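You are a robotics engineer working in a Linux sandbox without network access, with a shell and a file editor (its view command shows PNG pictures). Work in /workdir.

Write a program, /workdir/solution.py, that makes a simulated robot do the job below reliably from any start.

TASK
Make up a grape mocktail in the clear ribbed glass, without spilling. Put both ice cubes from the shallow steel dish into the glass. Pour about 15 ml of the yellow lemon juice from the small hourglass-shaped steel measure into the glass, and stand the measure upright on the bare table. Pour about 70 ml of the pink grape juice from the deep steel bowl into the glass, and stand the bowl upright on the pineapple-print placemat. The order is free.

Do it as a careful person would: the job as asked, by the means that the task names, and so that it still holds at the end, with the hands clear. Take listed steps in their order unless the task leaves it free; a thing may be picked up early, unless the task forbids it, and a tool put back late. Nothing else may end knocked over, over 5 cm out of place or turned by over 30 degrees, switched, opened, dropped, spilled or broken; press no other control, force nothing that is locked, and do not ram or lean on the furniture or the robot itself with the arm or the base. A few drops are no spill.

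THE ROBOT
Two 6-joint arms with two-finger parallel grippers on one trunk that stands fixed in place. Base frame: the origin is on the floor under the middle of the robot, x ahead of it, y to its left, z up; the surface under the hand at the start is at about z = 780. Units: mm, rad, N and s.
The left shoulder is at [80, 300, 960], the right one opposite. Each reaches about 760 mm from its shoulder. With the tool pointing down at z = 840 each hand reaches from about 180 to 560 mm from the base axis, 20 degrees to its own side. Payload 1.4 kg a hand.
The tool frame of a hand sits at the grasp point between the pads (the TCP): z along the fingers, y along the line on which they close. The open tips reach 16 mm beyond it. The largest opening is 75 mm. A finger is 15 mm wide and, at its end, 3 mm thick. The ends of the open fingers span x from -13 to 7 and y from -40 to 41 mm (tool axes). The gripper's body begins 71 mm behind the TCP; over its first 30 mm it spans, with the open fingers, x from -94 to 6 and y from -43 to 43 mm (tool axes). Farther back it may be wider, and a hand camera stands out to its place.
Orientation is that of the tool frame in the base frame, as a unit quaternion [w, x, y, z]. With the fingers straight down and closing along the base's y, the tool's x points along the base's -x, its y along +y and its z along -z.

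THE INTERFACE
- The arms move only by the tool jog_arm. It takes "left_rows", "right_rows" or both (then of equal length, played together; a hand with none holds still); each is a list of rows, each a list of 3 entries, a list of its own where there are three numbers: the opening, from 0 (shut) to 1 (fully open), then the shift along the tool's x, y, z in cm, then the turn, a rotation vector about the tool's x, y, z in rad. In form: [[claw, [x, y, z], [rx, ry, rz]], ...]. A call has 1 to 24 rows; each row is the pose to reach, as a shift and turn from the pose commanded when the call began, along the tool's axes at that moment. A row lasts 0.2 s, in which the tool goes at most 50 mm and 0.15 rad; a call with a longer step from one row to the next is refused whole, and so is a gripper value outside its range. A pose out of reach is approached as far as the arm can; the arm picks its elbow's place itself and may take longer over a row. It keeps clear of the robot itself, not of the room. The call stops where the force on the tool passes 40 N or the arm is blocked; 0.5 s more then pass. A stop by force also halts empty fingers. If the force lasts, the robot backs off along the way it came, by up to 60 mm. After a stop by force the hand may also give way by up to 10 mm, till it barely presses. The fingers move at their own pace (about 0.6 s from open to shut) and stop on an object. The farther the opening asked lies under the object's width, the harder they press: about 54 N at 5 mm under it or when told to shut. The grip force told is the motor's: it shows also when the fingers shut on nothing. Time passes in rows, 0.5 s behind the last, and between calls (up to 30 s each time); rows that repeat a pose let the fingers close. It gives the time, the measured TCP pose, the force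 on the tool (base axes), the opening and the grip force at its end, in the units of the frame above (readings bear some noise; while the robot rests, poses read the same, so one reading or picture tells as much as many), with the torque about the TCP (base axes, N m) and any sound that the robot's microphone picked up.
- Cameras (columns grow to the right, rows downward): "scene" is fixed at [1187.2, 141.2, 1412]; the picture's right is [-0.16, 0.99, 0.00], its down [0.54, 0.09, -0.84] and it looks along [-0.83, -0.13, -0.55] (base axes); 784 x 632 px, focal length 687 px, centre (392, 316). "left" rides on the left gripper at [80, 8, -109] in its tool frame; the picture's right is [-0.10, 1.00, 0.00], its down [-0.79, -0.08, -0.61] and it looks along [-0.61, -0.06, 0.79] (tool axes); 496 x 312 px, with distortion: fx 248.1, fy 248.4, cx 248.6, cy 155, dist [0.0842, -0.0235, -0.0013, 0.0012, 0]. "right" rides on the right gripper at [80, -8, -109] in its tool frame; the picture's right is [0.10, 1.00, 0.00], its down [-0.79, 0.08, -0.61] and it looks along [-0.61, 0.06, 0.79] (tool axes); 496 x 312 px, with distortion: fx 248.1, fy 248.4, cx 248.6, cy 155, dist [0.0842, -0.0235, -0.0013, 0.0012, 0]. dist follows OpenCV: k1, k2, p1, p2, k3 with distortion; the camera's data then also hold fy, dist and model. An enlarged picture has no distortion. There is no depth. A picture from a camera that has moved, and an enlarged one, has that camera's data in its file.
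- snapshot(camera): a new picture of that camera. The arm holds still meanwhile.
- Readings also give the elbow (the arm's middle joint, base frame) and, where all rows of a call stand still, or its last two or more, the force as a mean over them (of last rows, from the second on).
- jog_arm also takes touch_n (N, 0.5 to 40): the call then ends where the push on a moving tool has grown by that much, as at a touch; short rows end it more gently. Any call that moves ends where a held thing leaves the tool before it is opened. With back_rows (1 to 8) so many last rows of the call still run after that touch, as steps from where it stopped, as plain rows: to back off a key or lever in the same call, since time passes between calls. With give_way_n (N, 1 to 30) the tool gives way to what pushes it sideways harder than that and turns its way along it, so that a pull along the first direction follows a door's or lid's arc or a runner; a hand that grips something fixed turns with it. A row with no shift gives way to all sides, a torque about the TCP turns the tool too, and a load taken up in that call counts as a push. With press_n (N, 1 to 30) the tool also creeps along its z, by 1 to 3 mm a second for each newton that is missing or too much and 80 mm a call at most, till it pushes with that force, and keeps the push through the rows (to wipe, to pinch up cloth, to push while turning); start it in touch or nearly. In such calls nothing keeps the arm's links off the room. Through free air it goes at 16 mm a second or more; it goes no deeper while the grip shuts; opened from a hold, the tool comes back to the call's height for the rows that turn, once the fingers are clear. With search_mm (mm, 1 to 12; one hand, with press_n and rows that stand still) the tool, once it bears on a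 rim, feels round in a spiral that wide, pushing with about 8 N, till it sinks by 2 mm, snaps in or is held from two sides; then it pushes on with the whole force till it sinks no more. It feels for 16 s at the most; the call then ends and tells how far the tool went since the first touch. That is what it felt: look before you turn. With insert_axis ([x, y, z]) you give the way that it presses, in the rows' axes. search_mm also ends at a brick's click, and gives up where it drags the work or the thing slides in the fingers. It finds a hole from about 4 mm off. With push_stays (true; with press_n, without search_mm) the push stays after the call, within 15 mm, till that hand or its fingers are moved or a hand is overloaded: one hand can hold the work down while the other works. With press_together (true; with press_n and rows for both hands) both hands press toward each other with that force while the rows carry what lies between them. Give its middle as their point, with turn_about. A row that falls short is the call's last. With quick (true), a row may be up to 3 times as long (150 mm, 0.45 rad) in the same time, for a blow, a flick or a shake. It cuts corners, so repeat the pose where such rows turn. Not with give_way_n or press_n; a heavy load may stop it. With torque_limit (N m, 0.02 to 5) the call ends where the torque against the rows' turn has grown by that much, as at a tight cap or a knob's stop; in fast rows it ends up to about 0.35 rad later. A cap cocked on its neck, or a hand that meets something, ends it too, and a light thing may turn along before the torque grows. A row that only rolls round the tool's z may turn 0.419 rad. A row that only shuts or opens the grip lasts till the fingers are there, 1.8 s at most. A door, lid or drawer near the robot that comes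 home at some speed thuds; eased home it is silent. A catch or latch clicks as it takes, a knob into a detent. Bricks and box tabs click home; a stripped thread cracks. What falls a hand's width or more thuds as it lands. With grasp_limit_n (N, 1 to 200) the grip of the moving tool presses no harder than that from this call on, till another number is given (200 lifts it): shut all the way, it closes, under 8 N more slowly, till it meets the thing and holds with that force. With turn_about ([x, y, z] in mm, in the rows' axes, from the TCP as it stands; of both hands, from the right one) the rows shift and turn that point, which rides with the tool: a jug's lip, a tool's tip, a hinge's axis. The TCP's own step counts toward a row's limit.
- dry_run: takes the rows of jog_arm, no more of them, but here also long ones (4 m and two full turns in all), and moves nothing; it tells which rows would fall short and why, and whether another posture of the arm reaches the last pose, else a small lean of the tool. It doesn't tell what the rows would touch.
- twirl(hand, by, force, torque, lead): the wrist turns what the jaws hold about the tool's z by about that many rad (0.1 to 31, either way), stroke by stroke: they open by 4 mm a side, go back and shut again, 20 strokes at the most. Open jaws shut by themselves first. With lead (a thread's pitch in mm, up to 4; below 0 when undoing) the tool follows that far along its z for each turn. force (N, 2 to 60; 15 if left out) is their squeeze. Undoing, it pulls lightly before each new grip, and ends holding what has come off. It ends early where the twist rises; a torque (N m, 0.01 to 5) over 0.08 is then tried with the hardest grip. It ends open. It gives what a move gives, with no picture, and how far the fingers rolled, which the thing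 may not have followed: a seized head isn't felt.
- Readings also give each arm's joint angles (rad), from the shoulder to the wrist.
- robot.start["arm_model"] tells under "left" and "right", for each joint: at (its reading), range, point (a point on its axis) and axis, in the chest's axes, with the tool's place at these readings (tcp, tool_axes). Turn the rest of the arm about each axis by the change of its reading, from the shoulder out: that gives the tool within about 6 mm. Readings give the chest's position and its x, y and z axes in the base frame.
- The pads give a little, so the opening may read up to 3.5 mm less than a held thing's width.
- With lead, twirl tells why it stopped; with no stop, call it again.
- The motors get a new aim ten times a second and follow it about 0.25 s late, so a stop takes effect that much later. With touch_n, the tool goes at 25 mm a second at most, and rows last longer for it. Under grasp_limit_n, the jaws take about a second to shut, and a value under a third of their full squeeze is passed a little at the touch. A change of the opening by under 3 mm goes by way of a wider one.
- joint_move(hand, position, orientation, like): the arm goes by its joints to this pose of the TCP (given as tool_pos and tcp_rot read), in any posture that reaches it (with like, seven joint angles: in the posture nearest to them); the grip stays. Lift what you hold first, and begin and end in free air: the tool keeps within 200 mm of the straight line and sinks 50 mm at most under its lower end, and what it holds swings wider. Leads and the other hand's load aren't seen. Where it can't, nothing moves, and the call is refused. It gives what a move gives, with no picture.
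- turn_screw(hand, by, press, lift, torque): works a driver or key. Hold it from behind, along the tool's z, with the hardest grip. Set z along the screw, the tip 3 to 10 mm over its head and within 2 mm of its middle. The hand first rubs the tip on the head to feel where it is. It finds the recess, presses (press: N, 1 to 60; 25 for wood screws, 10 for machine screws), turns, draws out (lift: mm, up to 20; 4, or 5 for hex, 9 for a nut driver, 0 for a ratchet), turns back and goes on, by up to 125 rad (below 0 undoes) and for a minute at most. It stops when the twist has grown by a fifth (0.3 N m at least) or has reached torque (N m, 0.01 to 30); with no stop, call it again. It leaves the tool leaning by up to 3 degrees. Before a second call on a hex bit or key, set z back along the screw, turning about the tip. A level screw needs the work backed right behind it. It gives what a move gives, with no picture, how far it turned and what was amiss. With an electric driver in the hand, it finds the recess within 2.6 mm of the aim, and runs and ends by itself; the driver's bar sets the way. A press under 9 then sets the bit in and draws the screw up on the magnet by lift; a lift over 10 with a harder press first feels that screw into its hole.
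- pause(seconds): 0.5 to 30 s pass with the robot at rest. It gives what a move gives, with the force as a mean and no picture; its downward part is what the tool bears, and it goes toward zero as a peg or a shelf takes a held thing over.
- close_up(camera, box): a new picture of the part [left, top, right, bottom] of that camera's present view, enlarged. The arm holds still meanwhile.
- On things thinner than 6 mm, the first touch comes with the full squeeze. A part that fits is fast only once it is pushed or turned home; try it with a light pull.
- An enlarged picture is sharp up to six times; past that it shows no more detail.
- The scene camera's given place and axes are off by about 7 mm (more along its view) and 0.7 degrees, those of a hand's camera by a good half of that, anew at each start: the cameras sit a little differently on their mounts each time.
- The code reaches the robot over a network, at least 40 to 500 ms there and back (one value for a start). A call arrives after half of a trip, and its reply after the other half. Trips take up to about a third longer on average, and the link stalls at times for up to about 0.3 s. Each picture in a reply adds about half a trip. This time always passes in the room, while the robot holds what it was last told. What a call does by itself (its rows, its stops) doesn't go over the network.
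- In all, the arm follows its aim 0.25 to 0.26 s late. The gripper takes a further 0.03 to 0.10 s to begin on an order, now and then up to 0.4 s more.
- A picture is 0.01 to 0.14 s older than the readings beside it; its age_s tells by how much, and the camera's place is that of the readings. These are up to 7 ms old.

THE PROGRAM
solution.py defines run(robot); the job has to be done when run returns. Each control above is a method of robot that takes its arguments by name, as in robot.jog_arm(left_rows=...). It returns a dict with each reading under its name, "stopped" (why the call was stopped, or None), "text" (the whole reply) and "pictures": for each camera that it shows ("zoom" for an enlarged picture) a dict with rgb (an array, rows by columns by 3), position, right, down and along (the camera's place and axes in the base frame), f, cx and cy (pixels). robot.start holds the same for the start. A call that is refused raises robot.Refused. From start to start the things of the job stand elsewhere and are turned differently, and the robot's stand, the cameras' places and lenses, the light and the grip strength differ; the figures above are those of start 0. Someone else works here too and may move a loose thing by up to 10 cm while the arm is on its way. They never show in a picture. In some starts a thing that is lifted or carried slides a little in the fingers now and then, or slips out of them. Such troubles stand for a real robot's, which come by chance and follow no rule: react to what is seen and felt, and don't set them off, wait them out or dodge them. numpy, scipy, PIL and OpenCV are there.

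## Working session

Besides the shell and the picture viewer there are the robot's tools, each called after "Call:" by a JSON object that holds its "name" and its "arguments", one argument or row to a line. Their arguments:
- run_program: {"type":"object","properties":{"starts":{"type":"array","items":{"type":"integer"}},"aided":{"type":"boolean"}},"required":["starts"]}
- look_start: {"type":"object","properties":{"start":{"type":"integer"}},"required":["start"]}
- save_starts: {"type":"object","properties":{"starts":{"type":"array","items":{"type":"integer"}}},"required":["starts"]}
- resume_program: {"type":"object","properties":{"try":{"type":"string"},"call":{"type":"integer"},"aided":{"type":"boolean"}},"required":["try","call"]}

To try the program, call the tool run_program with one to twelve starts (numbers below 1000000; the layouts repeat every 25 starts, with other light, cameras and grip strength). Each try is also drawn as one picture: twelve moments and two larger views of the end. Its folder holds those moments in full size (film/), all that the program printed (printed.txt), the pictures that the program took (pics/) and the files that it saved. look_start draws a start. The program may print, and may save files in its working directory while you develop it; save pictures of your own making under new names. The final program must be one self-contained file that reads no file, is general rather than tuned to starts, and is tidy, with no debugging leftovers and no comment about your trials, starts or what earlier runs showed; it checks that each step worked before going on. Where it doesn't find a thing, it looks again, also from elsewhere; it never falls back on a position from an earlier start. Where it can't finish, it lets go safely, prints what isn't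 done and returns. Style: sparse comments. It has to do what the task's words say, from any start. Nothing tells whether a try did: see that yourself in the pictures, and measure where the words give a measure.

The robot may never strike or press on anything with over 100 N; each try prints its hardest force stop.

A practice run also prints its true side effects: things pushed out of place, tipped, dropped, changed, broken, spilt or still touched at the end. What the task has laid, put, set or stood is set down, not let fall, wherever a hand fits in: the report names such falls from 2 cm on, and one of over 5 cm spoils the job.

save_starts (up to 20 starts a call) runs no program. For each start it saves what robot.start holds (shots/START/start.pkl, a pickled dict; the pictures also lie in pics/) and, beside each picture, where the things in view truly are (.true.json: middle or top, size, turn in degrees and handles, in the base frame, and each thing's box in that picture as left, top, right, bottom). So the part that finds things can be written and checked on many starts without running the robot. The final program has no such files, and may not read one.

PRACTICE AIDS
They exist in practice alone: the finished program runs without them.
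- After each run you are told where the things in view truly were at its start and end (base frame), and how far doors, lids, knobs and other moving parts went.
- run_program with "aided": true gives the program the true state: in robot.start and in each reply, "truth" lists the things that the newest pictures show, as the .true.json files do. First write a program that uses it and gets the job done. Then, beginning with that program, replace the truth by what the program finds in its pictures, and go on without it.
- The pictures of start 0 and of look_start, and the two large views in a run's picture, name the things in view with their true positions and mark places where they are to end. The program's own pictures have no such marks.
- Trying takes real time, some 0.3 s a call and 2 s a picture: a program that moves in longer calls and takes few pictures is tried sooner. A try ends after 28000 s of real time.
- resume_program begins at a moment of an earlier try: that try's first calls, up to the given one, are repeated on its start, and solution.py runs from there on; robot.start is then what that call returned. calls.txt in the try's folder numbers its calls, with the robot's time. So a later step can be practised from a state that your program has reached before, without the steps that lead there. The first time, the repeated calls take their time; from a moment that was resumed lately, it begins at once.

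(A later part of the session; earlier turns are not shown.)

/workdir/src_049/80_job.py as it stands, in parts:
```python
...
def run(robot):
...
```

View /workdir/view/a.png

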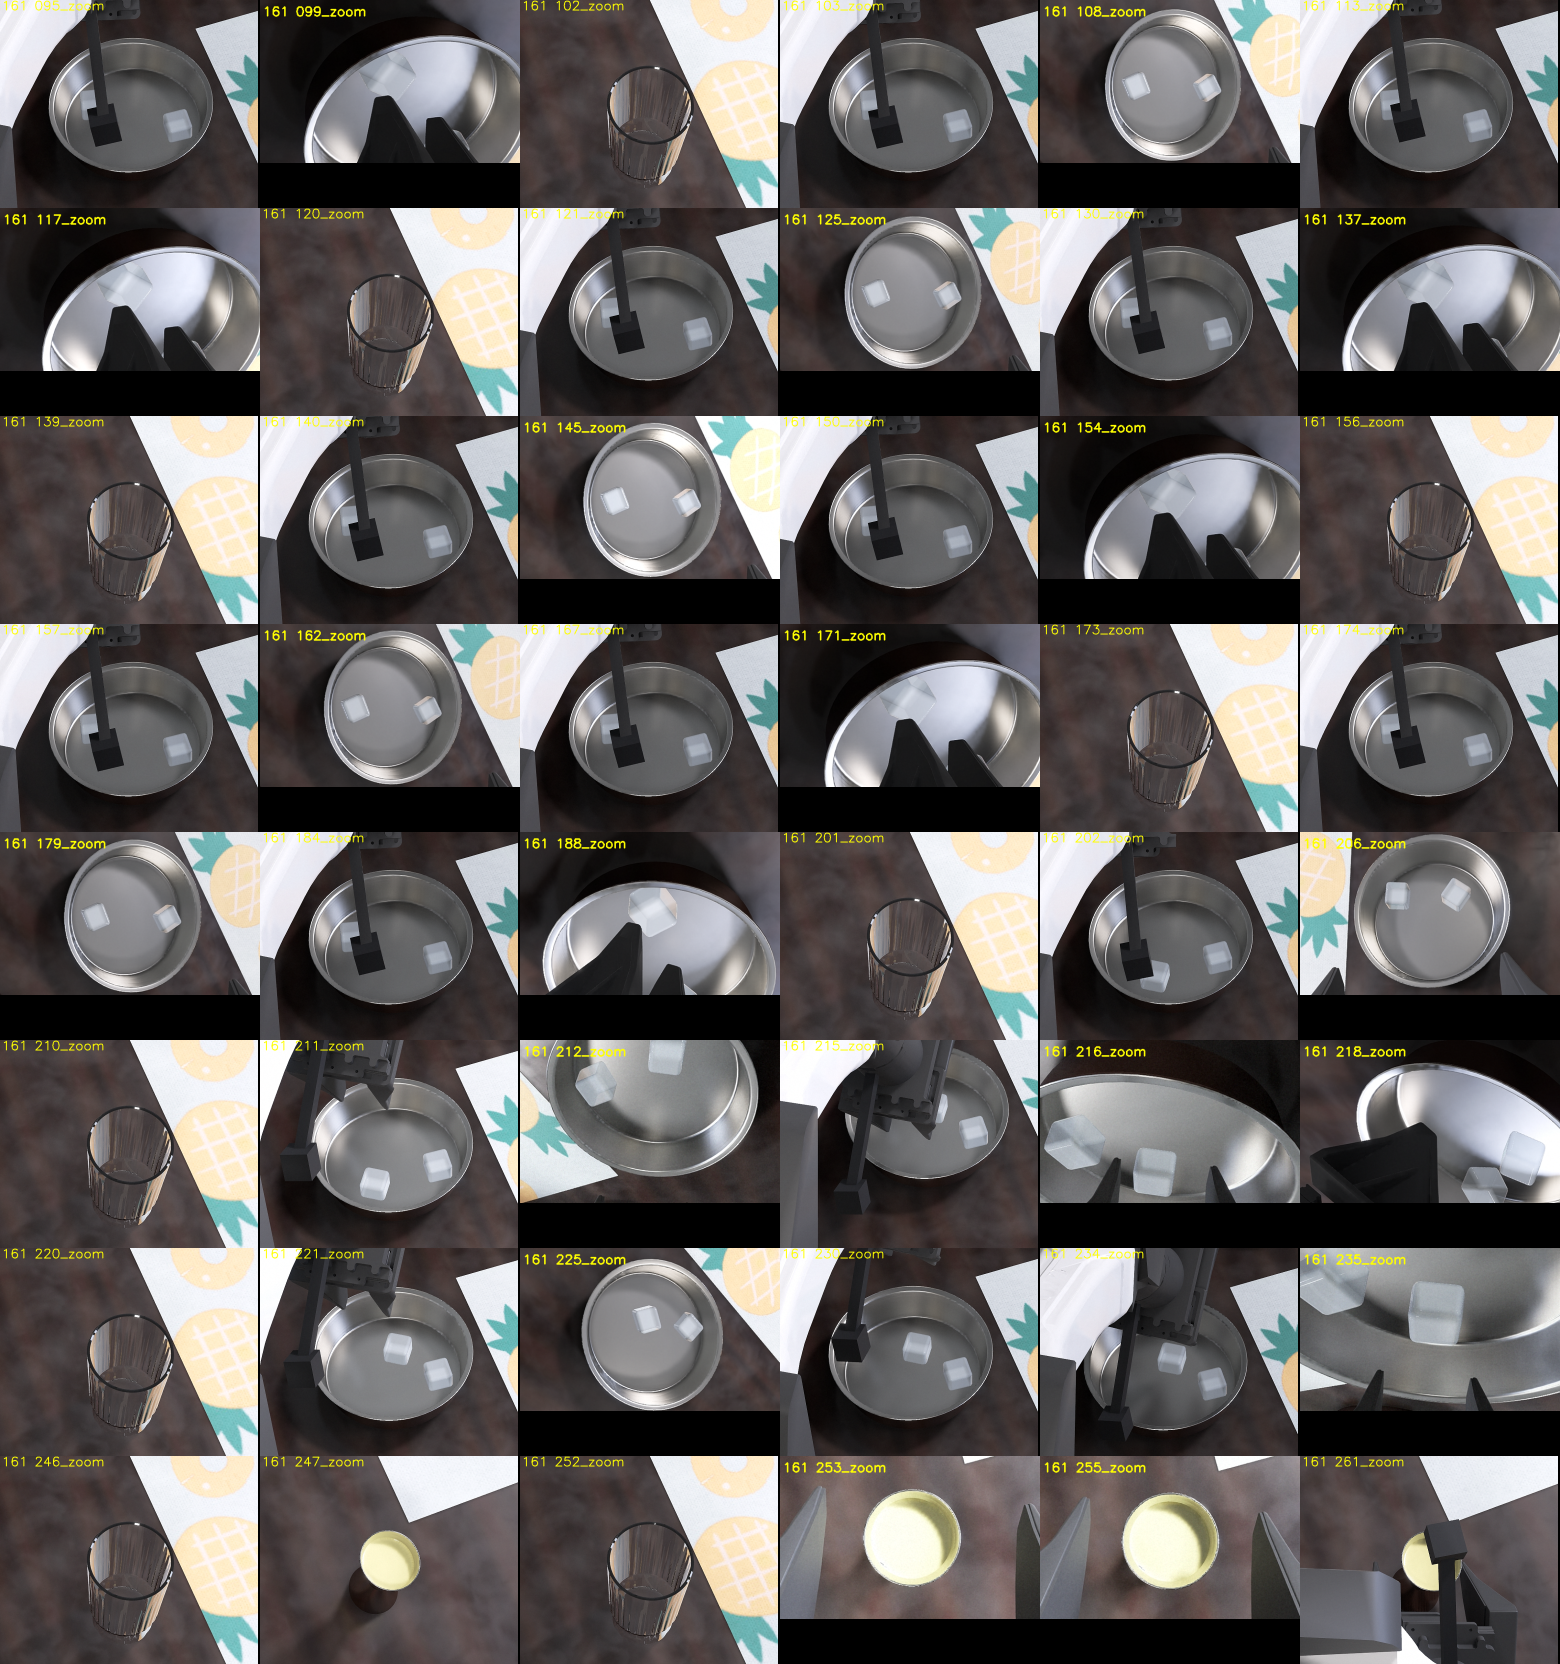

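View /workdir/view/b.png

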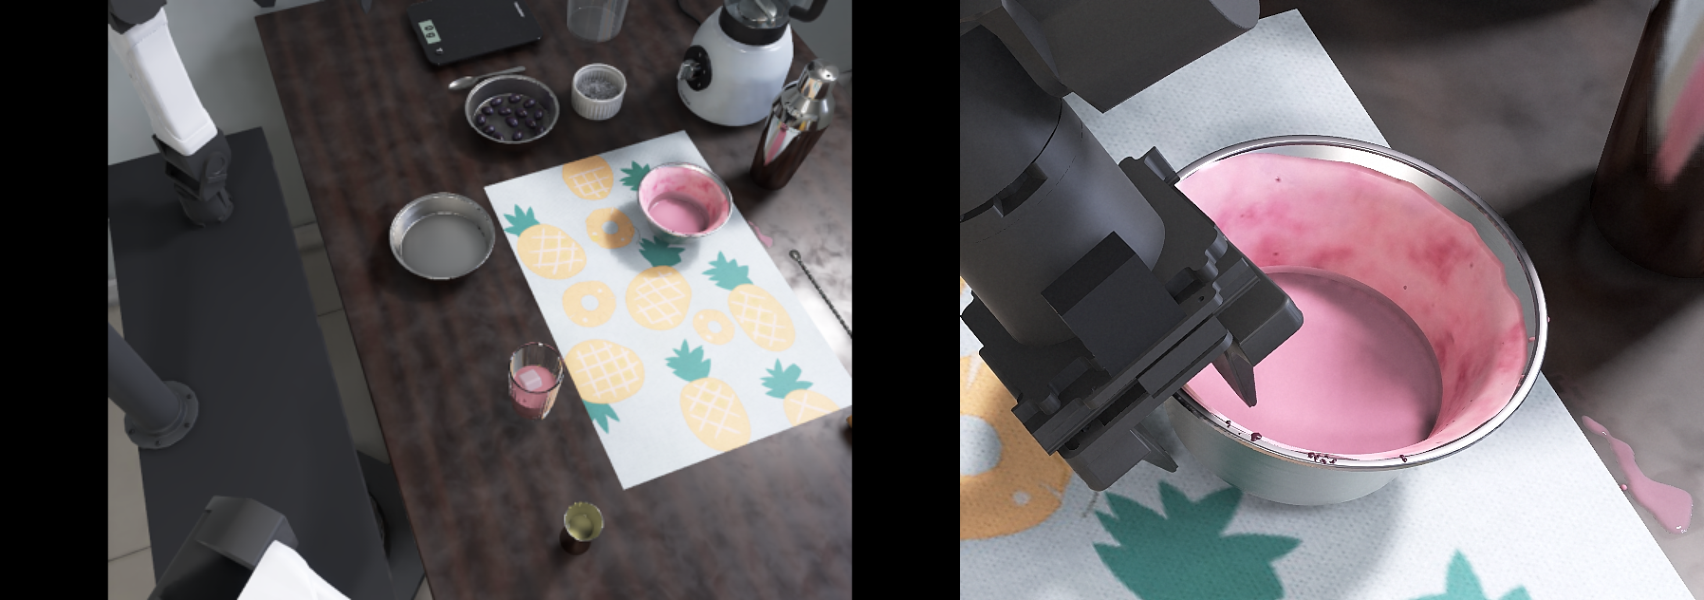

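```bash
cd /workdir; cat src/60_body.py src/70_scout.py; cat build.sh; cat exp/log.py
```

```text
# The robot as a whole

BALL = unit(np.array([p for p in zip(*combinations(*[[-1.0, 0.0, 1.0]] * 3)) if any(p)]))
FOLDED = np.array([[-.5, 1.9, 1.2, 0, 0], [-.6, 2.3, .9, 0, 0], [0, 1.7, 1, 0, 0]])


class Body:
    """Both arms and the three cameras. The arm that is at work stays where it is while the other one looks."""

    def __init__(self, robot, vessels):
        self.robot, self.vessels, self.rig = robot, vessels, Rig()
        self.arms = {side: Arm(robot, self.rig, side) for side in SIDES}
        self.lenses = {camera: View(robot.start['pictures'][camera], self.rig, camera, *self.posture(camera))
                       for camera in ('scene', *SIDES)}
        self.at_work, self.calibrated, self.overview = None, [], []

    def posture(self, camera):
        return (self.arms[camera].q, self.arms[camera].actual()) if camera in SIDES else ()

    def other(self, arm):
        return next(a for a in self.arms.values() if a is not arm)

    def room(self, arm, without=None, **details):
        other = self.other(arm)
        balls, radii = arm_balls(self.rig, other.side, other.q)
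        cargo = place(other.tool(), other.cargo[::3])
        return Room(arm, [v for v in self.vessels if v is not without],
                    (np.vstack([balls, cargo]), np.r_[radii, np.full(len(cargo), 20.0)]),
                    **dict({'opening': max(arm.claw, arm.opening), 'load': arm.cargo}, **details))

    def way(self, arm, q, grip=None):
        """A route to a posture, over the top of everything on the table if that can be done."""
        for floor in (HIGH_ENOUGH - 15, TABLE):
            room = self.room(arm, floor=floor)
            path = route(room, arm.goal, q) if grip is None else upright_route(room, arm.goal, q, grip)
            if path is not None:
                return path
        return None

    def go(self, arm, q):
        self.rise(arm)
        path = self.way(arm, q)
        if path is not None:
            arm.follow(path)
        return path is not None

    def rise(self, arm):
        path = way_up(self.room(arm), arm.goal)
        if len(path) > 1:
            arm.follow(path, CARRY)

    def sight_gaps(self, arm, q, spots, load=()):
        """By how much an arm in each posture clears the scene camera's line of sight to each spot."""
        sight = between(np.array(spots), origin(self.lenses['scene'].pose()), 40).swapaxes(0, 1)
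        balls, radii = arm_balls(self.rig, arm.side, q)
        load = place(self.rig.tool(arm.side, q), np.reshape(load, (-1, 3)))
        return ball_gap(sight[:, None], np.zeros(40), np.hstack([balls, load]), np.r_[radii, [18] * load.shape[1]])

    def park(self, arm, spots=None):
        """Folds an arm up where it hides the least from the scene camera."""
        yaw, shape = combinations(np.linspace(-.2, 1.2, 8), np.arange(len(FOLDED)))
        q = np.c_[yaw * SIDES[arm.side], FOLDED[shape]]
        if spots is None:
            if abs(q - arm.goal).max(1).min() < .01:
                return
            spots = [v.at for v in self.vessels if v.at is not None] + [origin(self.rig.mat())]
        hiding = (70 - self.sight_gaps(arm, q, spots)).clip(0, 100).sum(0)
        cost = hiding + 20 * abs(yaw - .6) + 5 * (120 - self.room(arm, floor=0).gap(q)).clip(0)
        if not any(self.go(arm, choice) for choice in q[np.argsort(cost)[:4]]):
            raise Trouble(f'the {arm.side} arm finds no clear way')

    def masked(self, view, with_cargo):
        """Marks in a view where the robot and its load are in the way."""
        bodies = []
        for arm in self.arms.values():
            centres, radii = arm_balls(self.rig, arm.side, arm.q)
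            balls = centres[:, None] + radii[:, None, None] * BALL
            bodies += [*balls[:12]] if arm.side == view.camera else [*balls[:-5], np.vstack(balls[-5:-2])]
            *fingers, gripper = (place(arm.tool(), part) for part in hand_parts(arm.opening))
            bodies += [finger[i:i + 10] for finger in fingers for i in range(0, len(finger) - 5, 5)]
            bodies += [np.vstack([gripper] + [finger[-5:] for finger in fingers])]
            bodies += [(place(arm.tool(), arm.cargo) + origin(view.pose())) / 2] * with_cargo
        return view.cover(bodies)

    def lens(self, camera, with_cargo=True):
        """What a camera would see now, without a new picture."""
        if camera in SIDES:
            self.lenses[camera].q = self.arms[camera].actual()
        return self.masked(self.lenses[camera], with_cargo)

    def shoot(self, camera, points=None, with_cargo=True):
        if points is None:
            picture = self.robot.snapshot(camera=camera)['pictures'][camera]
        else:
            picture = self.robot.close_up(camera=camera, box=self.lens(camera).frame(points))['pictures']['zoom']
        return self.masked(View(picture, self.rig, camera, *self.posture(camera)), with_cargo)

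    def looks(self, points, margin, moves=2, lowest=20 * DEG, held=False):
        """Batches of close-ups of the points: by the cameras as they stand, then by a free hand from elsewhere."""
        def take(cameras):
            views = []
            for camera in cameras:
                lens = self.lens(camera, not held)
                ray = origin(lens.pose()) - middle
                if (lens.sees(points).mean() > .4 and unit(ray)[2] > np.sin(lowest)
                        and (camera == 'scene' or norm(ray) < 600)):
                    views.append(self.shoot(camera, (points[:, None] + margin * BALL).reshape(-1, 3), not held))
                    tried.append(unit(ray))
            return views

        middle, tried = points.mean(0), []
        free = sorted((a for a in self.calibrated if a is not self.at_work), key=lambda a: norm(root(a.side) - middle))
        yield take(['scene'] + [a.side for a in self.calibrated if a not in free])
        yield take([a.side for a in free])
        for _ in range(moves):
            arm = next((a for a in free if self.look_from_elsewhere(a, points, tried, lowest, held)), None)
            if arm is None:
                return
            tried.append(unit(origin(self.lens(arm.side).pose()) - middle))
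            yield take([arm.side])

    def look_from_elsewhere(self, arm, points, tried, lowest, held):
        """Moves a free hand to where its camera sees the points, from another direction than those tried."""
        if self.at_work is None:
            self.park(self.other(arm))
        arm.claw = 75
        middle, lens, room = points.mean(0), self.lens(arm.side), self.room(arm, floor=HIGH_ENOUGH)
        q, cameras = viewpoints(room, lens, middle[None], np.clip(lowest + 12 * DEG, 15 * DEG, 68 * DEG))
        lens.cover(place(arm.tool(), part) for part in hand_parts(75))
        some = points[::len(points) // 12 + 1]
        sight = some[:, None] + np.geomspace(.15, 1, 16)[:, None] * (origin(cameras)[:, None] - some)[:, :, None]
        other = self.other(arm)
        clear = ball_gap(sight, np.zeros(16), *arm_balls(self.rig, other.side, other.q) if held else room.other) > 3
        seen = (clear & lens.shows(lens.project(some, cameras), 8)).mean(1)
        worth = 4 * seen - .4 * travel(q, arm.goal)
        for direction in tried:
            worth += 3 * np.minimum(norm(unit(origin(cameras) - middle) - direction), .5 if lowest > 0 else 1)
        return any(self.go(arm, q[i]) for i in ranking(seen - .4, -worth)[:3])

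    def calibrate(self):
        """Ties the arms to the scene camera through the placemat's print; an arm that can't see it stays parked."""
        rig, views = self.rig, []
        rig.x[:], self.calibrated, self.overview = 0, [], []
        for arm in self.arms.values():
            arm.line(shift(max(TABLE + 190 - origin(arm.tool())[2], 0) * UP) @ arm.tool(), FREE)
        for _ in range(2):
            views.append(self.shoot('scene'))
            mat = find_mat(views)
            # With no placemat in sight, the arms just clear the view ahead for the next look.
            rig.mat_guess = shift(AHEAD) if mat is None else mat
            for arm in self.arms.values():
                self.park(arm)
        if mat is None:
            raise Trouble('the placemat is not to be seen')
        scene = self.shoot_mat()
        for reach in (20, 8, 5):
            sights = [sight_mat_edges(scene, reach)]
            rig.adjust(sights)
        for arm in sorted(self.arms.values(), key=lambda a: norm(root(a.side) - origin(mat))):
            found = self.calibrate_arm(arm, sights)
            if len(found) >= 3:
                sights += found
                self.calibrated.append(arm)
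            rig.adjust(sights)
            self.park(arm)
        if not self.calibrated:
            raise Trouble('neither hand camera recognises the placemat')

    def shoot_mat(self):
        corners = np.c_[np.array([[1, 1], [1, -1], [-1, 1], [-1, -1]]) * (MAT_HALF + 25), np.zeros(4)]
        return self.shoot('scene', place(self.rig.mat(), corners))

    def calibrate_arm(self, arm, sights, wanted=7):
        rig = self.rig
        spots = place(rig.mat(), level_grid(0, MAT_HALF - 15, 32).reshape(-1, 3))
        for either in self.arms.values():
            self.park(either, spots[np.argsort(norm(spots - root(arm.side)))[:40:8]])
        scene, lens = self.shoot_mat(), self.lens(arm.side)
        spots = spots[scene.shows(scene.project(spots))]
        q, cameras = (a[:200] for a in viewpoints(self.room(arm, floor=HIGH_ENOUGH), lens, spots, 32 * DEG, 80000))
        offsets = spots - origin(cameras)[:, None]
        filled = (lens.shows(lens.project(spots, cameras), 12) * -offsets[..., 2] / norm(offsets) ** 3).sum(1)
        tried, found = [], []
        while len(q) and len(found) < wanted and len(tried) < wanted + 5:
            rich = filled >= min(np.percentile(filled, 35 if found else 70), 2e-4 if found else 3e-4)
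            novelty = np.min([norm((q - earlier) * [1, 1, .7, 1.3, 1.6, .7]) for earlier in tried or [q.mean(0)]], 0)
            tried.append(q[np.argmax(9 * rich + novelty - .3 * abs(q - arm.goal).max(1))])
            if not self.go(arm, tried[-1]):
                continue
            self.overview.append(self.shoot(arm.side))
            sight = sight_print(self.overview[-1], scene)
            if sight is not None:
                found.append(sight)
                rig.adjust(sights + found)
            while len(found) > 2 and not rig.explains(found):
                found = min((found[:i] + found[i + 1:] for i in range(len(found))),
                            key=lambda rest: rig.adjust(sights + rest))
                rig.adjust(sights + found)
        return found


# Keeping track of things

WORKTOP_MIDDLE, WORKTOP_HALF = np.array([-110, 0, 0]), np.array([350, 480])


class Scout:
    """Finds the vessels and the ice, and notices when they have been moved."""

    def __init__(self, body):
        self.body, self.rig, self.in_sight = body, body.rig, set()

    def on_worktop(self, points):
        return (abs(place(inverse(self.rig.mat()), points) - WORKTOP_MIDDLE)[..., :2] < WORKTOP_HALF).all(-1)

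    def sightings(self, vessel, spot, wanted):
        """Views that show the vessel at a spot, with the places they give. Empty if too few do; None if it's hidden."""
        found, denied = [], 0
        for views in self.body.looks(spot + vessel.ring(), 16):
            for view in views:
                at, certainty = fit_standing(view, vessel, spot)
                if certainty > .47 and norm(at - spot) < 7:
                    found.append((view, at))
                else:
                    denied += 1
            if len(found) >= wanted:
                return found
            if denied > 1 + len(found):
                break
        return [] if denied else None

    def surveys(self, vessel):
        """Views and the square to search in them: around the last place, then all over, the least seen parts first."""
        def patch(spot):
            return np.argsort(norm(area - spot))[:110]

        middle, margin, views = place(self.rig.mat(), WORKTOP_MIDDLE), vessel.radius + 10, []
        area = level_grid(np.r_[middle[:2], vessel.top], norm(WORKTOP_HALF), 25).reshape(-1, 3)
        area = area[self.on_worktop(area)]
        if vessel.at is not None:
            for more in filter(None, self.body.looks(area[patch(vessel.at)], margin, 3)):
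                views += more
                yield views, vessel.at, 200
        more = self.body.overview * (vessel.at is None) + [self.body.shoot('scene')]
        yield more, middle, norm(WORKTOP_HALF)
        doubt = np.exp(-np.min([norm(area - root(side)) for side in SIDES], 0) / 400)
        for _ in range(7):
            doubt *= .6 ** sum(view.sees(area) & view.resolves(area) for view in more)
            part = max(map(patch, area), key=lambda part: doubt[part].sum())
            doubt[part] *= .5
            more = sum(self.body.looks(area[part], margin, 1), [])
            if more:
                yield more, area[part].mean(0), 250

    def search(self, vessel):
        """Sightings of a vessel from two sides."""
        tried = []
        for views, middle, half in self.surveys(vessel):
            spots = rim_spots(views, vessel, middle, half, self.on_worktop, len(tried) + 2)
            for spot in [s for s in spots if all(norm(s - earlier) > 5 for earlier in tried)][:2]:
                tried.append(spot)
                found = self.sightings(vessel, spot, 2)
                if found and not (isinstance(vessel, Dish) and holds_grapes(found)):
                    return found
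        raise Trouble(f'the {vessel.name} is not to be seen standing anywhere')

    def locate(self, vessel, unless_hidden=False):
        found = vessel.at is not None and self.sightings(vessel, vessel.at, 1)
        if found is None and unless_hidden:
            return
        self.in_sight.discard(vessel)
        found = found or self.search(vessel)
        # The working hand's own camera shares its errors, and a steep view doesn't depend on heights.
        own = self.body.at_work and self.body.at_work.side
        weights = [unit(origin(view.pose()) - at)[2] ** 4 * (4 if view.camera == own else 1) for view, at in found]
        vessel.at = np.average([at for _, at in found], 0, weights)
        self.in_sight.add(vessel)

    def check(self, vessel, **options):
        before = vessel.at
        self.locate(vessel, **options)
        if norm(vessel.at - before) >= 7:
            raise Moved(f'the {vessel.name} has been moved')

    def in_hand(self, vessel, arm, grip):
        """The pose of a held vessel as seen."""
        pose = self.in_grip(vessel, arm, grip)
        if pose is None:
            points = place(shift(-25 * UP) @ arm.tool() @ inverse(grip), vessel.ring())
            views = sum(self.body.looks(points, 50, 1, held=True), [])
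            pose = self.in_grip(vessel, arm, inverse(fit_slide(views, vessel, arm.tool(), grip)) @ arm.tool())
        if pose is None:
            raise Trouble(f'the {vessel.name} is not to be seen in the hand')
        return pose

    def in_grip(self, vessel, arm, grip):
        points, views, rough = vessel.skin() if vessel.flanks else vessel.ring(), [], arm.tool() @ inverse(grip)
        for more in filter(None, self.body.looks(place(rough, points), 20, 2, -1.0, held=True)):
            views += more
            rough = fit_slip(views, vessel, arm.tool(), grip)
            fine = fit_finely(views, vessel, rough, arm.side)
            if fine is not None:
                return fine
        views = [view for view in views if Trace(view, vessel.rim, rough).support(.5) > .55]
        return least_slip(views, vessel, rough, arm.tool(), grip) if views else None

    def level_has_sunk(self, vessel):
        for views in self.body.looks(vessel.at + vessel.ring(), 12, 3, 42 * DEG):
            for view in views:
                higher, right = (shore_support(view, vessel, depths) for depths in vessel.levels)
                if right > max(higher + .1, .33):
                    return True
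        return False

    def watch(self, points):
        """Looks at the points, and gives a function that tells whether they still look the same."""
        def unchanged():
            if before is None:
                return False
            after = self.body.shoot(before.camera, points)
            seen = before.sees(points) & after.sees(points)
            old, new = (sample(blur(view.rgb.mean(-1), 4), view.project(points)) for view in (before, after))
            return seen.mean() > .4 and np.ptp((new - old)[seen]) < 8

        before = next((views[0] for views in self.body.looks(points, 0, 1) if views), None)
        return unchanged

    def cube_at(self, spot, doubted=False):
        for views in self.body.looks(spot + 15 * BALL, 22, 1, (62 if doubted else 25) * DEG):
            cubes = [(certainty, pose) for view in views
                     for certainty, pose in find_cubes(view, spot, 30, lambda grid: norm(grid - spot) < 9, 2)
                     if not doubted or certainty > .66 and looks_like_ice(view, pose)]
            certainty, pose = max(cubes, key=lambda cube: cube[0], default=(0, None))
            if certainty > .45:
                return pose
        return None

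    def cubes_in_dish(self, dish, moves):
        middle = np.r_[dish.at[:2], DISH_FLOOR + CUBE_HEIGHT]
        for views in self.body.looks(dish.at + dish.ring(), 5, moves, 65 * DEG):
            cubes = [pose for view in views if view.sees(dish.at + dish.ring()).mean() > .8
                     for certainty, pose in find_cubes(view, middle, 85, lambda grid: norm(grid - middle) < 64)
                     if certainty > .52]
            if cubes:
                return cubes
        return []

    def stray_cubes(self, places):
        """Cubes that lie on the table around any of the places."""
        def open_ground(grid):
            return self.on_worktop(grid) & np.all([norm((grid - v.at)[..., :2]) > v.radii[-1] + 8
                                                   for v in self.body.vessels if v.at is not None], 0)

        tried = []
        for middle in (np.r_[p[:2], TABLE + CUBE_HEIGHT + 1] for p in places):
            for views in self.body.looks(level_grid(middle, 130, 26).reshape(-1, 3), 30, 2):
                cubes = [cube for view in views for cube in find_cubes(view, middle, 200, open_ground, 10)[:2]]
                for certainty, pose in sorted(cubes, key=lambda cube: -cube[0]):
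                    if certainty > .45 and all(norm(origin(pose) - earlier) > 8 for earlier in tried):
                        tried.append(origin(pose))
                        cube = self.cube_at(origin(pose), doubted=True)
                        if cube is not None:
                            return [cube]
        raise Trouble('an ice cube is not to be seen')


#!/bin/bash
# usage: build.sh exp/eN.py [try call]
cd /workdir; cat src/*.py $1 exp/tape.py > solution.py
if [ -n "$2" ]; then echo "RESUME=('$2',$3)" >> solution.py; else echo "RESUME=()" >> solution.py; fi

# ---- development only: log ----
import time as _time, traceback as _tb, pickle
np.set_printoptions(precision=1,suppress=True,linewidth=200)
_J=[]; _LOG=[]; _SHOTS=[]
def _log(*a):
    r=_J[0].body.robot
    if not _LOG: _LOG.append(open('log.txt','w'))
    print(f'{r.n:4} {r.clock:5.0f}',*a,file=_LOG[0],flush=True)
def _true(name):
    return [(t['centre'],t['tilt']) for t in _J[0].body.robot.truth or [] if name.split()[-1] in t['name'] and 'grape' not in t['name']]
def _spy(cls,name,after=None,before=None):
    f=getattr(cls,name) if cls else globals()[name]
    def g(*a,**k):
        if before: before(*a,**k)
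        try: out=f(*a,**k)
        except Exception as e:
            if not hasattr(e,'logged'):
                e.logged=1; _log('!!',name,type(e).__name__,e,[f.name for f in _tb.extract_tb(e.__traceback__) if f.name!='g'])
                if isinstance(e,Trouble): print(_J[0].body.robot.n,'!!',name,str(e)[:110])
            raise
        if after: after(out,*a,**k)
        return out
    setattr(cls,name,g) if cls else globals().__setitem__(name,g)
_spy(Job,'__init__',lambda o,s,r:(_J.clear(),_J.append(s),_LOG.clear(),_SHOTS.clear()))
for _n in ('take_cube','drop_cube','take','pour','stand','add_ice','add_juice'):
    _spy(Job,_n,None,lambda s,*a,_n=_n,**k:_log('==',_n,getattr(a[0],'name','') if a else ''))
_spy(Job,'plan_take',lambda o,s,v:_log('plan',o[0].side,'grip',origin(o[1]),'axis',o[1][:3,2]*10))
_spy(Job,'come_above',lambda o,s,p:_log('above',o[0],len(o[1]),s.arm.side,s.arm.q))
def _held(o,s,**k): _log('HELD',place(o,[0,0,-s.held.height/2]),'tilt',round(lean(o)/DEG,1),'true',_true(s.held.name),'change',origin(s._g@inverse(s.grip)),turn_of(s._g@inverse(s.grip))/DEG,'opening',s.arm.opening,'dz %.0f'%origin(s.grip-s.first_grip)[2])
_spy(Job,'regard',_held,lambda s,**k:setattr(s,'_g',s.grip))
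_spy(Arm,'grip',lambda o,s,op,**k:_log('grip',round(op),'->',s.opening,'miss',origin(s.tool())-origin(s.rig.tool(s.side,s.goal))))
_spy(Body,'calibrate',lambda o,s:_log('calibrated chi',round((s.rig.x**2).sum()),len(s.overview)))
_spy(Body,'look_from_elsewhere',lambda o,s,arm,*a:_log('  elsewhere',arm.side,o))
_spy(Scout,'locate',lambda o,s,v,**k:_log('locate',v.name,v.at,_true(v.name)))
_spy(Scout,'search',None,lambda s,v:_log('search',v.name))
_spy(Scout,'stray_cubes',None,lambda s,v:_log('stray',v))
_spy(None,'fit_standing',lambda o,w,v,spot:_log('  fit',v.name,w.camera,w.n,o[0]-spot,'%.2f'%o[1],'shown %.1f'%w.sees(spot+v.ring()).mean()))
_spy(None,'fit_slip',lambda o,views,v,tool,grip:_SHOTS.append(('held',[w.n for w in views],v.name,tool,grip)))
_spy(None,'fit_finely',lambda o,views,v,rough,side:_log('  fit_held',[(w.camera,w.n) for w in views],round(lean(rough)/DEG,1),o is not None))
_spy(None,'find_cubes',lambda o,w,*a:_log('  cubes',w.camera,w.n,[('%.2f'%c,origin(p)[:2].round().tolist()) for c,p in o[:3]],_true('cube')))
_spy(Scout,'sightings',lambda o,s,v,*a:_SHOTS.extend(('stands',w.n,v.name,at) for w,at in o or []) or o is None and _log('  hidden',v.name))
def _shot(o,s,*a,**k): o.n=s.robot.n; _SHOTS.append(('view',o.n,o.q))
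_spy(Body,'shoot',_shot)
_run0=run
def run(robot):
    t=_time.time()
    try:
        _run0(robot)
        g=_J[0].glass
        if g.at is not None: _J[0].body.shoot('scene',np.vstack([g.at+g.ring(),g.at-115*UP+150*heading(around(12))]))
    finally:
        _log('end',round(_time.time()-t)); pickle.dump((_J[0].rig.x,_J[0].rig.mat_guess,_SHOTS),open('shots.pkl','wb'))
_spy(None,'shore_support',lambda o,w,v,d:_log('  shore',w.camera,w.n,d,'%.2f'%o))
_spy(Body,'calibrate_arm',lambda o,s,a,*r:_log('arm',a.side,'found',len(o),'shots',len(s.overview)))
```

```bash
cd /workdir/dev; ls ../runs/050_start154/pics | grep png | tr '\n' ' ' | sed 's/.png//g;s/_zoom//g' | cut -c300-; python - <<'E'
import glob,subprocess
F=sorted(glob.glob('/workdir/runs/050_start154/pics/*.png'))
n=[int(f.split('/')[-1][:3]) for f in F]
sel=[x for x in n if 190<=x<=262][:36]
subprocess.run(['python','p.py','050_start154:'+','.join(map(str,sel))])
E
cat ../src/40_plan.py
```

```text
91 093 096 097 098 099 100 103 104 114 115 116 117 118 119 120 128 129 134 135 136 138 141 142 143 144 145 148 149 157 158 159 160 161 162 163 169 170 174 175 176 179 180 181 184 185 188 192 193 207 209 221 222 226 227 228 230 233 234 241 247 248 249 250 253 254 256 257 264 265 272 273 276 277 288 289 291 292 295 296 297 300 301 308 309 317 318 319 320 321 322 323 326 327 328 329 333 334 340 341 344 345 347 348 355 357 358 
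# Clearance

FINGER_Z = np.array([13, 5, -5, -17, -29, -41, -50, -58])
FINGER_BACK = np.array([-3, -9, -18, -29, -41, -55, -72, -94])
FINGER_THICK = np.array([3, 4.5, 6.5, 10, 14.5, 19.5, 24, 28])
FINGER_FRONT = 7.0
HIGH_ENOUGH = TABLE + 120
PLATFORM = np.array([[-80, -447, 700], [162, 447, 853]])


def hand_parts(opening):
    """Points on the two fingers and on the gripper's body, in the tool's frame."""
    fingers = [[(x, side * (opening / 2 + y), z) for z, back, thick in zip(FINGER_Z, FINGER_BACK, FINGER_THICK)
                for x, y in ((FINGER_FRONT, 0), (FINGER_FRONT, thick), (back, 0), (back, thick), (back / 2, thick))]
               for side in (-1, 1)]
    body = [(x, y, z) for z, half in ((-71, max(43, opening / 2 + 28)), (-95, 43))
            for x in np.linspace(-94, 8, 5) for y in np.linspace(-half, half, 5) if z > -80 or abs(y) == half]
    return [np.array(part, float) for part in (*fingers, body)]


def arm_balls(rig, side, q):
    """Balls that cover an arm: the first 9 its inner part, the last 7 its hand (the last 2 the gripper)."""
    T, P, axes = chain(side, q + rig.error(side, q))
    base, shoulder, elbow, wrist, knuckle = (P[..., i, :] for i in range(5))
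    balls = [(base - 80 * UP, 45), (shoulder - 10 * UP, 52)]
    balls += [(shoulder + t * (elbow - shoulder), 40) for t in (.2, .4, .6, .8)] + [(elbow, 62)]
    balls += [(elbow + t * (wrist - elbow), 42) for t in (.25, .45, .65, .85)] + [(wrist, 46)]
    balls += [(knuckle - d * axes[..., 4, :], 39) for d in (0, 35, 65)]
    balls += [(place(T, p), r) for p, r in (([-44, 0, -122], 36), ([-82, 0, -102], 20), ([20, 0, -129], 12),
                                            ([50, 0, -129], 12), ([86, 0, -127], 21), ([-44, 0, -72], 62),
                                            ([-8, 0, -14], 32))]
    return place(rig.stand(side), np.stack([p for p, _ in balls], -2)), np.array([r for _, r in balls], float)


def ball_gap(a, ra, b, rb):
    return (norm(a[..., :, None, :] - b[..., None, :, :]) - ra[:, None] - rb).min((-1, -2))


class Room:
    """What an arm has to stay clear of: its opening and load are given, and balls that cover the other arm."""

    def __init__(self, arm, vessels, other, opening, load, floor=TABLE):
        self.rig, self.side, self.snags, self.other, self.floor = arm.rig, arm.side, arm.snags, other, floor
        self.vessels = [v for v in vessels if v.at is not None]
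        self.points = np.vstack([*hand_parts(opening), np.reshape(load, (-1, 3))])
        self.load = np.reshape(load, (-1, 3))[::3]

    def distance(self, p):
        beyond = np.maximum(PLATFORM[0] - p, p - PLATFORM[1])
        on_mat = place(inverse(self.rig.mat()), p)
        gaps = [p[..., 2] - self.floor, norm(beyond.clip(0)), norm(p[..., :2] - [-55, 0]) - 45,
                # Beside and behind the placemat stand other people's things.
                np.maximum(MAT_HALF[0] + 45 - on_mat[..., 0], on_mat[..., 2] - 480),
                np.maximum(np.maximum(MAT_HALF[1] + 110 - abs(on_mat[..., 1]), -MAT_HALF[0] - on_mat[..., 0]),
                           on_mat[..., 2] - 60)]
        return np.min(gaps + [v.distance(p) for v in self.vessels], 0)

    def gap(self, q):
        flat = np.reshape(q, (-1, 6))
        gaps = np.full(len(flat), -999.0)
        valid = np.flatnonzero(leeway(flat) > 0)
        for part in np.array_split(valid, len(valid) // 1000 + 1) if len(valid) else ():
            T = self.rig.tool(self.side, flat[part])
            balls, radii = arm_balls(self.rig, self.side, flat[part])
            found = [self.distance(place(T, self.points)).min(-1),
                     (self.distance(balls[:, 6:-2]) - radii[6:-2]).min(-1),
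                     ball_gap(balls[:, :9], radii[:9], balls[:, -7:], radii[-7:])]
            if len(self.load):
                load = place(T, self.load), np.full(len(self.load), 8.0)
                found.append(ball_gap(balls[:, :12], radii[:12], *load))
                balls, radii = np.concatenate([balls, load[0]], 1), np.r_[radii, load[1]]
            gaps[part] = np.min(found + [ball_gap(balls[:, 6:], radii[6:], *self.other) - 15], 0)
        return gaps.reshape(np.shape(q)[:-1])


# Planning

def densify(knots, step):
    parts = [between(a, b, int(np.max(abs(b - a) / step)) + 2)[1:] for a, b in zip(knots, knots[1:])]
    return np.vstack([knots[0]] + parts)


def route(room, a, b, joints=lambda s: s, step=.03, scatter=.45, wanted=30.0):
    """Joints along a clear way from state a to b; it may be as tight as its ends only near them."""
    rng = np.random.default_rng(0)
    ends = room.gap(joints(np.array([a, b])))
    spare = min(.05, leeway(joints(np.array([a, b]))).min() - .01)
    ways = [[a, b]]
    for size in np.linspace(.15, 1.6, 240):
        along = np.sort(rng.uniform(0, 1, rng.integers(1, 3)))
        aside = rng.normal(size=len(a)) + .5 * rng.normal(size=(len(along), len(a)))
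        ways.append([a, *(a + along[:, None] * (b - a) + aside * scatter * size), b])
    best = (-np.inf, None)
    for knots in ways:
        q = joints(densify(knots, step))
        if leeway(q).min() < spare or abs(np.diff(q, axis=0)).max() > .3:
            continue
        gone = np.r_[0, np.cumsum(abs(np.diff(q, axis=0)).max(1))] * 60
        need = np.minimum(np.minimum(ends[0] + gone, ends[1] + gone[-1] - gone) - 3, wanted)
        gap = room.gap(q)
        if (gap >= need).all():
            return q
        if (gap >= np.minimum(need, 10)).all() and (gap - need).min() > best[0]:
            best = (gap - need).min(), q
    return best[1]


def upright_route(room, start, end, grip):
    """Like route, for a hand whose vessel has to stay upright."""
    knuckle, base = place(grip, [-CRANK, 0, -HAND]), root(room.side)

    def state(q):
        V = room.rig.tool(room.side, q) @ inverse(grip)
        k = place(V, knuckle) - base
        spin = level_turn(V)
        return np.r_[bearing(k), norm(k[:2]), k[2], spin - bearing(k), turn_of(turn(UP, -spin) @ V)]

    def joints(s):
        V = (shift(base + heading(s[:, 0]) * s[:, 1:2] + s[:, 2:3] * UP) @ turn(UP, s[:, 0] + s[:, 3])
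             @ turn(s[:, 4:]) @ shift(-knuckle))
        return room.rig.joints(room.side, V @ grip)

    a, b = state(start), state(end)
    short = wrap(b[3] - a[3])
    for spin in (short, short - np.copysign(2 * np.pi, short)):
        b[3] = a[3] + spin
        q = route(room, a, b, joints, np.array([.025, 10, 10, .04, .03, .03, .03]),
                  np.array([.2, 60, 70, .3, 0, 0, 0]), 22.0)
        if q is not None:
            return q
    return None


def way_up(room, q):
    """Joints along a lift that takes the hand and its load above the vessels, as far as the arm can do that."""
    T = room.rig.tool(room.side, q)
    height = HIGH_ENOUGH + 20 - place(T, room.points)[:, 2].min()
    best = q[None]
    for pull in (0, .3, -.3, .8) * int(height > 5):
        path = room.rig.joints(room.side, shift(between(0 * UP, height * (UP - pull * heading(q[0])), 16)) @ T)
        good = (leeway(path) > min(.06, leeway(q) - .01)) & (room.gap(path) > min(room.gap(q) - 3, 8))
        best = max(best, path[np.cumprod(good) > 0], key=len)
    return best


def merit(room, q, enough=15.0, least=4.0):
    """How comfortable each row of postures is, up to about 1; less where a step failed, negative if it won't do."""
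    spare = leeway(q).min(-1)
    score = np.full(spare.shape, -1.0)
    valid = spare > .06
    if valid.any():
        gap = room.gap(q[valid]).min(-1)
        score[valid] = np.where(gap > least, np.minimum(np.minimum(gap / enough, np.sqrt(spare[valid] / .4)), 1)
                                + .1 * np.minimum(spare[valid], .8) + np.minimum(gap, 40) / 400, -1)
    for snag in room.snags:
        score[(score > 0) & (travel(q[..., APPROACH], snag[APPROACH]).min(-1) < .35)] *= .75
    return score


def travel(a, b):
    return np.nan_to_num(abs(a - b).max(-1))


def ranking(merits, costs):
    order = np.argsort(costs - merits)
    return order[merits[order] > 0]


def varied(q, count):
    """Indices of the first postures that differ clearly from one another."""
    chosen = []
    for i, posture in enumerate(q):
        if len(chosen) < count and (travel(q[chosen], posture) > .25).all():
            chosen.append(i)
    return chosen


def viewpoints(room, lens, targets, lowest=38 * DEG, count=4000):
    """Clear postures whose camera has a target in the free part of its picture, and the camera's poses."""
    rng = np.random.default_rng(0)

    def some(low, high):
        return rng.uniform(low, high, count)

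    target = targets[rng.integers(0, len(targets), count)]
    cameras = (shift(target) @ turn(UP, some(0, 2 * np.pi)) @ turn(Y, np.pi / 2 + some(lowest, 87 * DEG))
               @ shift(np.outer(some(240, 440), -UP)) @ turn(UP, some(0, 2 * np.pi))
               @ turn(X, some(-23 * DEG, -17 * DEG)) @ turn(Y, some(-25 * DEG, 25 * DEG)))
    q = room.rig.joints(room.side, cameras @ inverse(lens.read))
    good = (leeway(q) > .12) & (q[:, 2] > STEADY_ELBOW)
    good[good] = room.gap(q[good]) > 35
    q, cameras, target = q[good], cameras[good], target[good]
    sight = np.swapaxes(between(target, origin(cameras), 12), 0, 1), np.linspace(45, 0, 12)
    balls, radii = arm_balls(room.rig, room.side, q)
    good = np.minimum(ball_gap(*sight, balls[:, :12], radii[:12]), ball_gap(*sight, *room.other) + 45) > 0
    return q[good], cameras[good]


def pour_poses(vessel, glass, direction, spin, tilt, clear=8.0):
    """The vessel tilted toward a direction, its lip over the glass and its wall just clear of the rim."""
    inset = np.interp(tilt, *vessel.insets)
    depth = np.linspace(0, vessel.height, 180)
    wall = place(turn(Y, tilt), np.outer(vessel.girth(depth) - vessel.radius, X) - np.outer(depth, UP))
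    outside = np.maximum(-wall[..., 0] - inset[..., None], 0)
    height = (np.sqrt(np.maximum(clear ** 2 - outside ** 2, 0)) - wall[..., 2] - 30 * (outside - clear).clip(0)).max(-1)
    lip = (inset - glass.radius)[..., None] * X + height[..., None] * UP
    return (shift(glass.at) @ turn(UP, direction) @ shift(lip) @ turn(Y, tilt) @ shift(-vessel.radius * X)
            @ turn(UP, spin))


def cube_grips(count=3000):
    """Tool poses in the frame of a cube (in the middle of its top), and how awkward each one is."""
    rng = np.random.default_rng(0)
    x = rng.uniform(-1, 1, (count, 4)) * rng.uniform(0, 1, (count, 1)) ** .5
    slant = rng.uniform(0, 60 * DEG, count)
    grips = (turn(UP, rng.integers(0, 4, count) * np.pi / 2 + x[:, 0] * 18 * DEG) @ shift(-8 * UP)
             @ turn(X, x[:, 1] * 15 * DEG) @ shift(np.outer(x[:, 2], 5 * X) + np.outer(x[:, 3], 2 * Y))
             @ slanted(slant) @ shift([-2, 0, -8]))
    return grips, .12 * (x * x).sum(1) + .3 * (slant - 15 * DEG) ** 2
```

View /workdir/view/a.png

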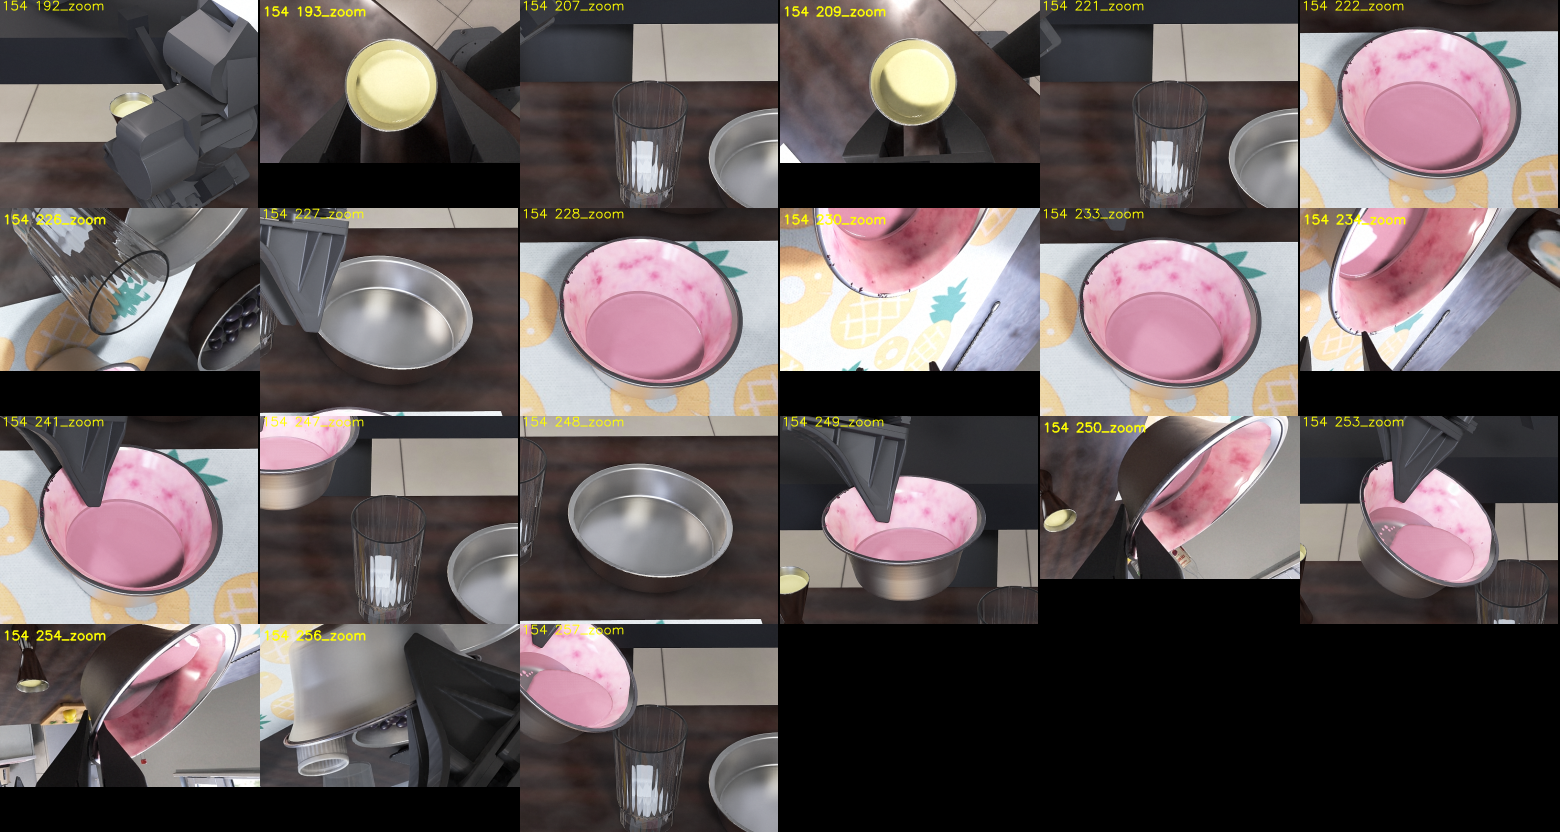

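```bash
cd /workdir; ./build.sh exp/log.py; tail -3 solution.py; cat exp/tape.py | head -70; cat dev/lg.sh; cat dev/sum.py
```

```text
def run(robot):
    _run(Tape(robot,*RESUME))
RESUME=()


# ---- development only: record and replay ----
import pickle as _pk, os as _os
def _pack(r):
    r=dict(r); r['pictures']={k:dict(p,rgb=cv2.imencode('.png',np.asarray(p['rgb'],np.uint8))[1]) for k,p in (r.get('pictures') or {}).items()}; return r
def _unpack(r):
    r=dict(r); r['pictures']={k:dict(p,rgb=cv2.imdecode(p['rgb'],1)) for k,p in r['pictures'].items()}; return r
def read_tape(path):
    out=[]
    with open(path,'rb') as f:
        while True:
            try: out.append(_pk.load(f))
            except EOFError: return out
class Tape:
    def __init__(s,robot,replay=None,upto=0,record=True):
        s._r=robot; s.Refused=robot.Refused; s._old=read_tape(f'/workdir/runs/{replay}/tape.pkl')[:upto+1] if replay else []
        s._f=open('tape.pkl','wb') if record else None; s.n=0
        s.start=_unpack(s._old[0][2]) if replay else robot.start; s._put('start',{},s.start); s.truth=s.start.get('truth'); s.clock=0
    def _put(s,name,kw,r):
        if s._f: _pk.dump((name,kw,_pack(r) if isinstance(r,dict) else r),s._f); s._f.flush()
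    def __getattr__(s,name):
        def call(**kw):
            s.n+=1
            if s.n<len(s._old):
                n0,k0,r=s._old[s.n]
                flat=lambda k:np.array([x for key in sorted(k) if key.endswith('_rows') for row in k[key] for x in (row[0],*row[1],*row[2])])
                if n0!=name or flat(k0).shape!=flat(kw).shape or not np.allclose(flat(k0),flat(kw),atol=2e-3): raise RuntimeError(f'replay differs at call {s.n}: {n0} vs {name}')
                r=_unpack(r) if isinstance(r,dict) else r
            else:
                try: r=getattr(s._r,name)(**kw)
                except s._r.Refused as e: r=str(e)
            s._put(name,kw,r)
            if isinstance(r,str): raise s.Refused(r)
            s.truth=r.get('truth') or s.truth; s.clock=r.get('clock',s.clock)
            return r
        return call
_run=run
def run(robot):
    _run(Tape(robot,*RESUME))
#!/bin/bash
# lg.sh run from to
awk -v a=$2 -v b=$3 '$1>=a && $1<=b' /workdir/runs/$1/log.txt | grep -v "  fit [gimb]" | grep -v " locate " | sed 's/\.0\([],]\)/\1/g; s/  */ /g' | cut -c1-${4:-190}
import re,sys
for run in sys.argv[1:]:
    L=open(f'/workdir/runs/{run}/log.txt').read().splitlines(); o=run+' '
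    for l in L:
        m=re.search(r"HELD.*tilt ([\d.]+) true (.*) change.*opening ([\d.]+)",l)
        if m and float(m[1])>42:
            t=re.search(r"\], (\d+)\)",m[2]); o+=f" {m[1]}/{t[1] if t else '?'}({m[3]})"
        if '== pour' in l: o+=' |'+l.split()[-1][0]
        if 'shore' in l: o+=' s'+l.split()[-1]
        if '!!' in l: o+=' !!'+l.split()[0]
        if ' search ' in l and int(l.split()[0])>62 and '!!' not in l: o+=' S'+l.split()[0]+l.split()[-1][0]
    print(o)
```

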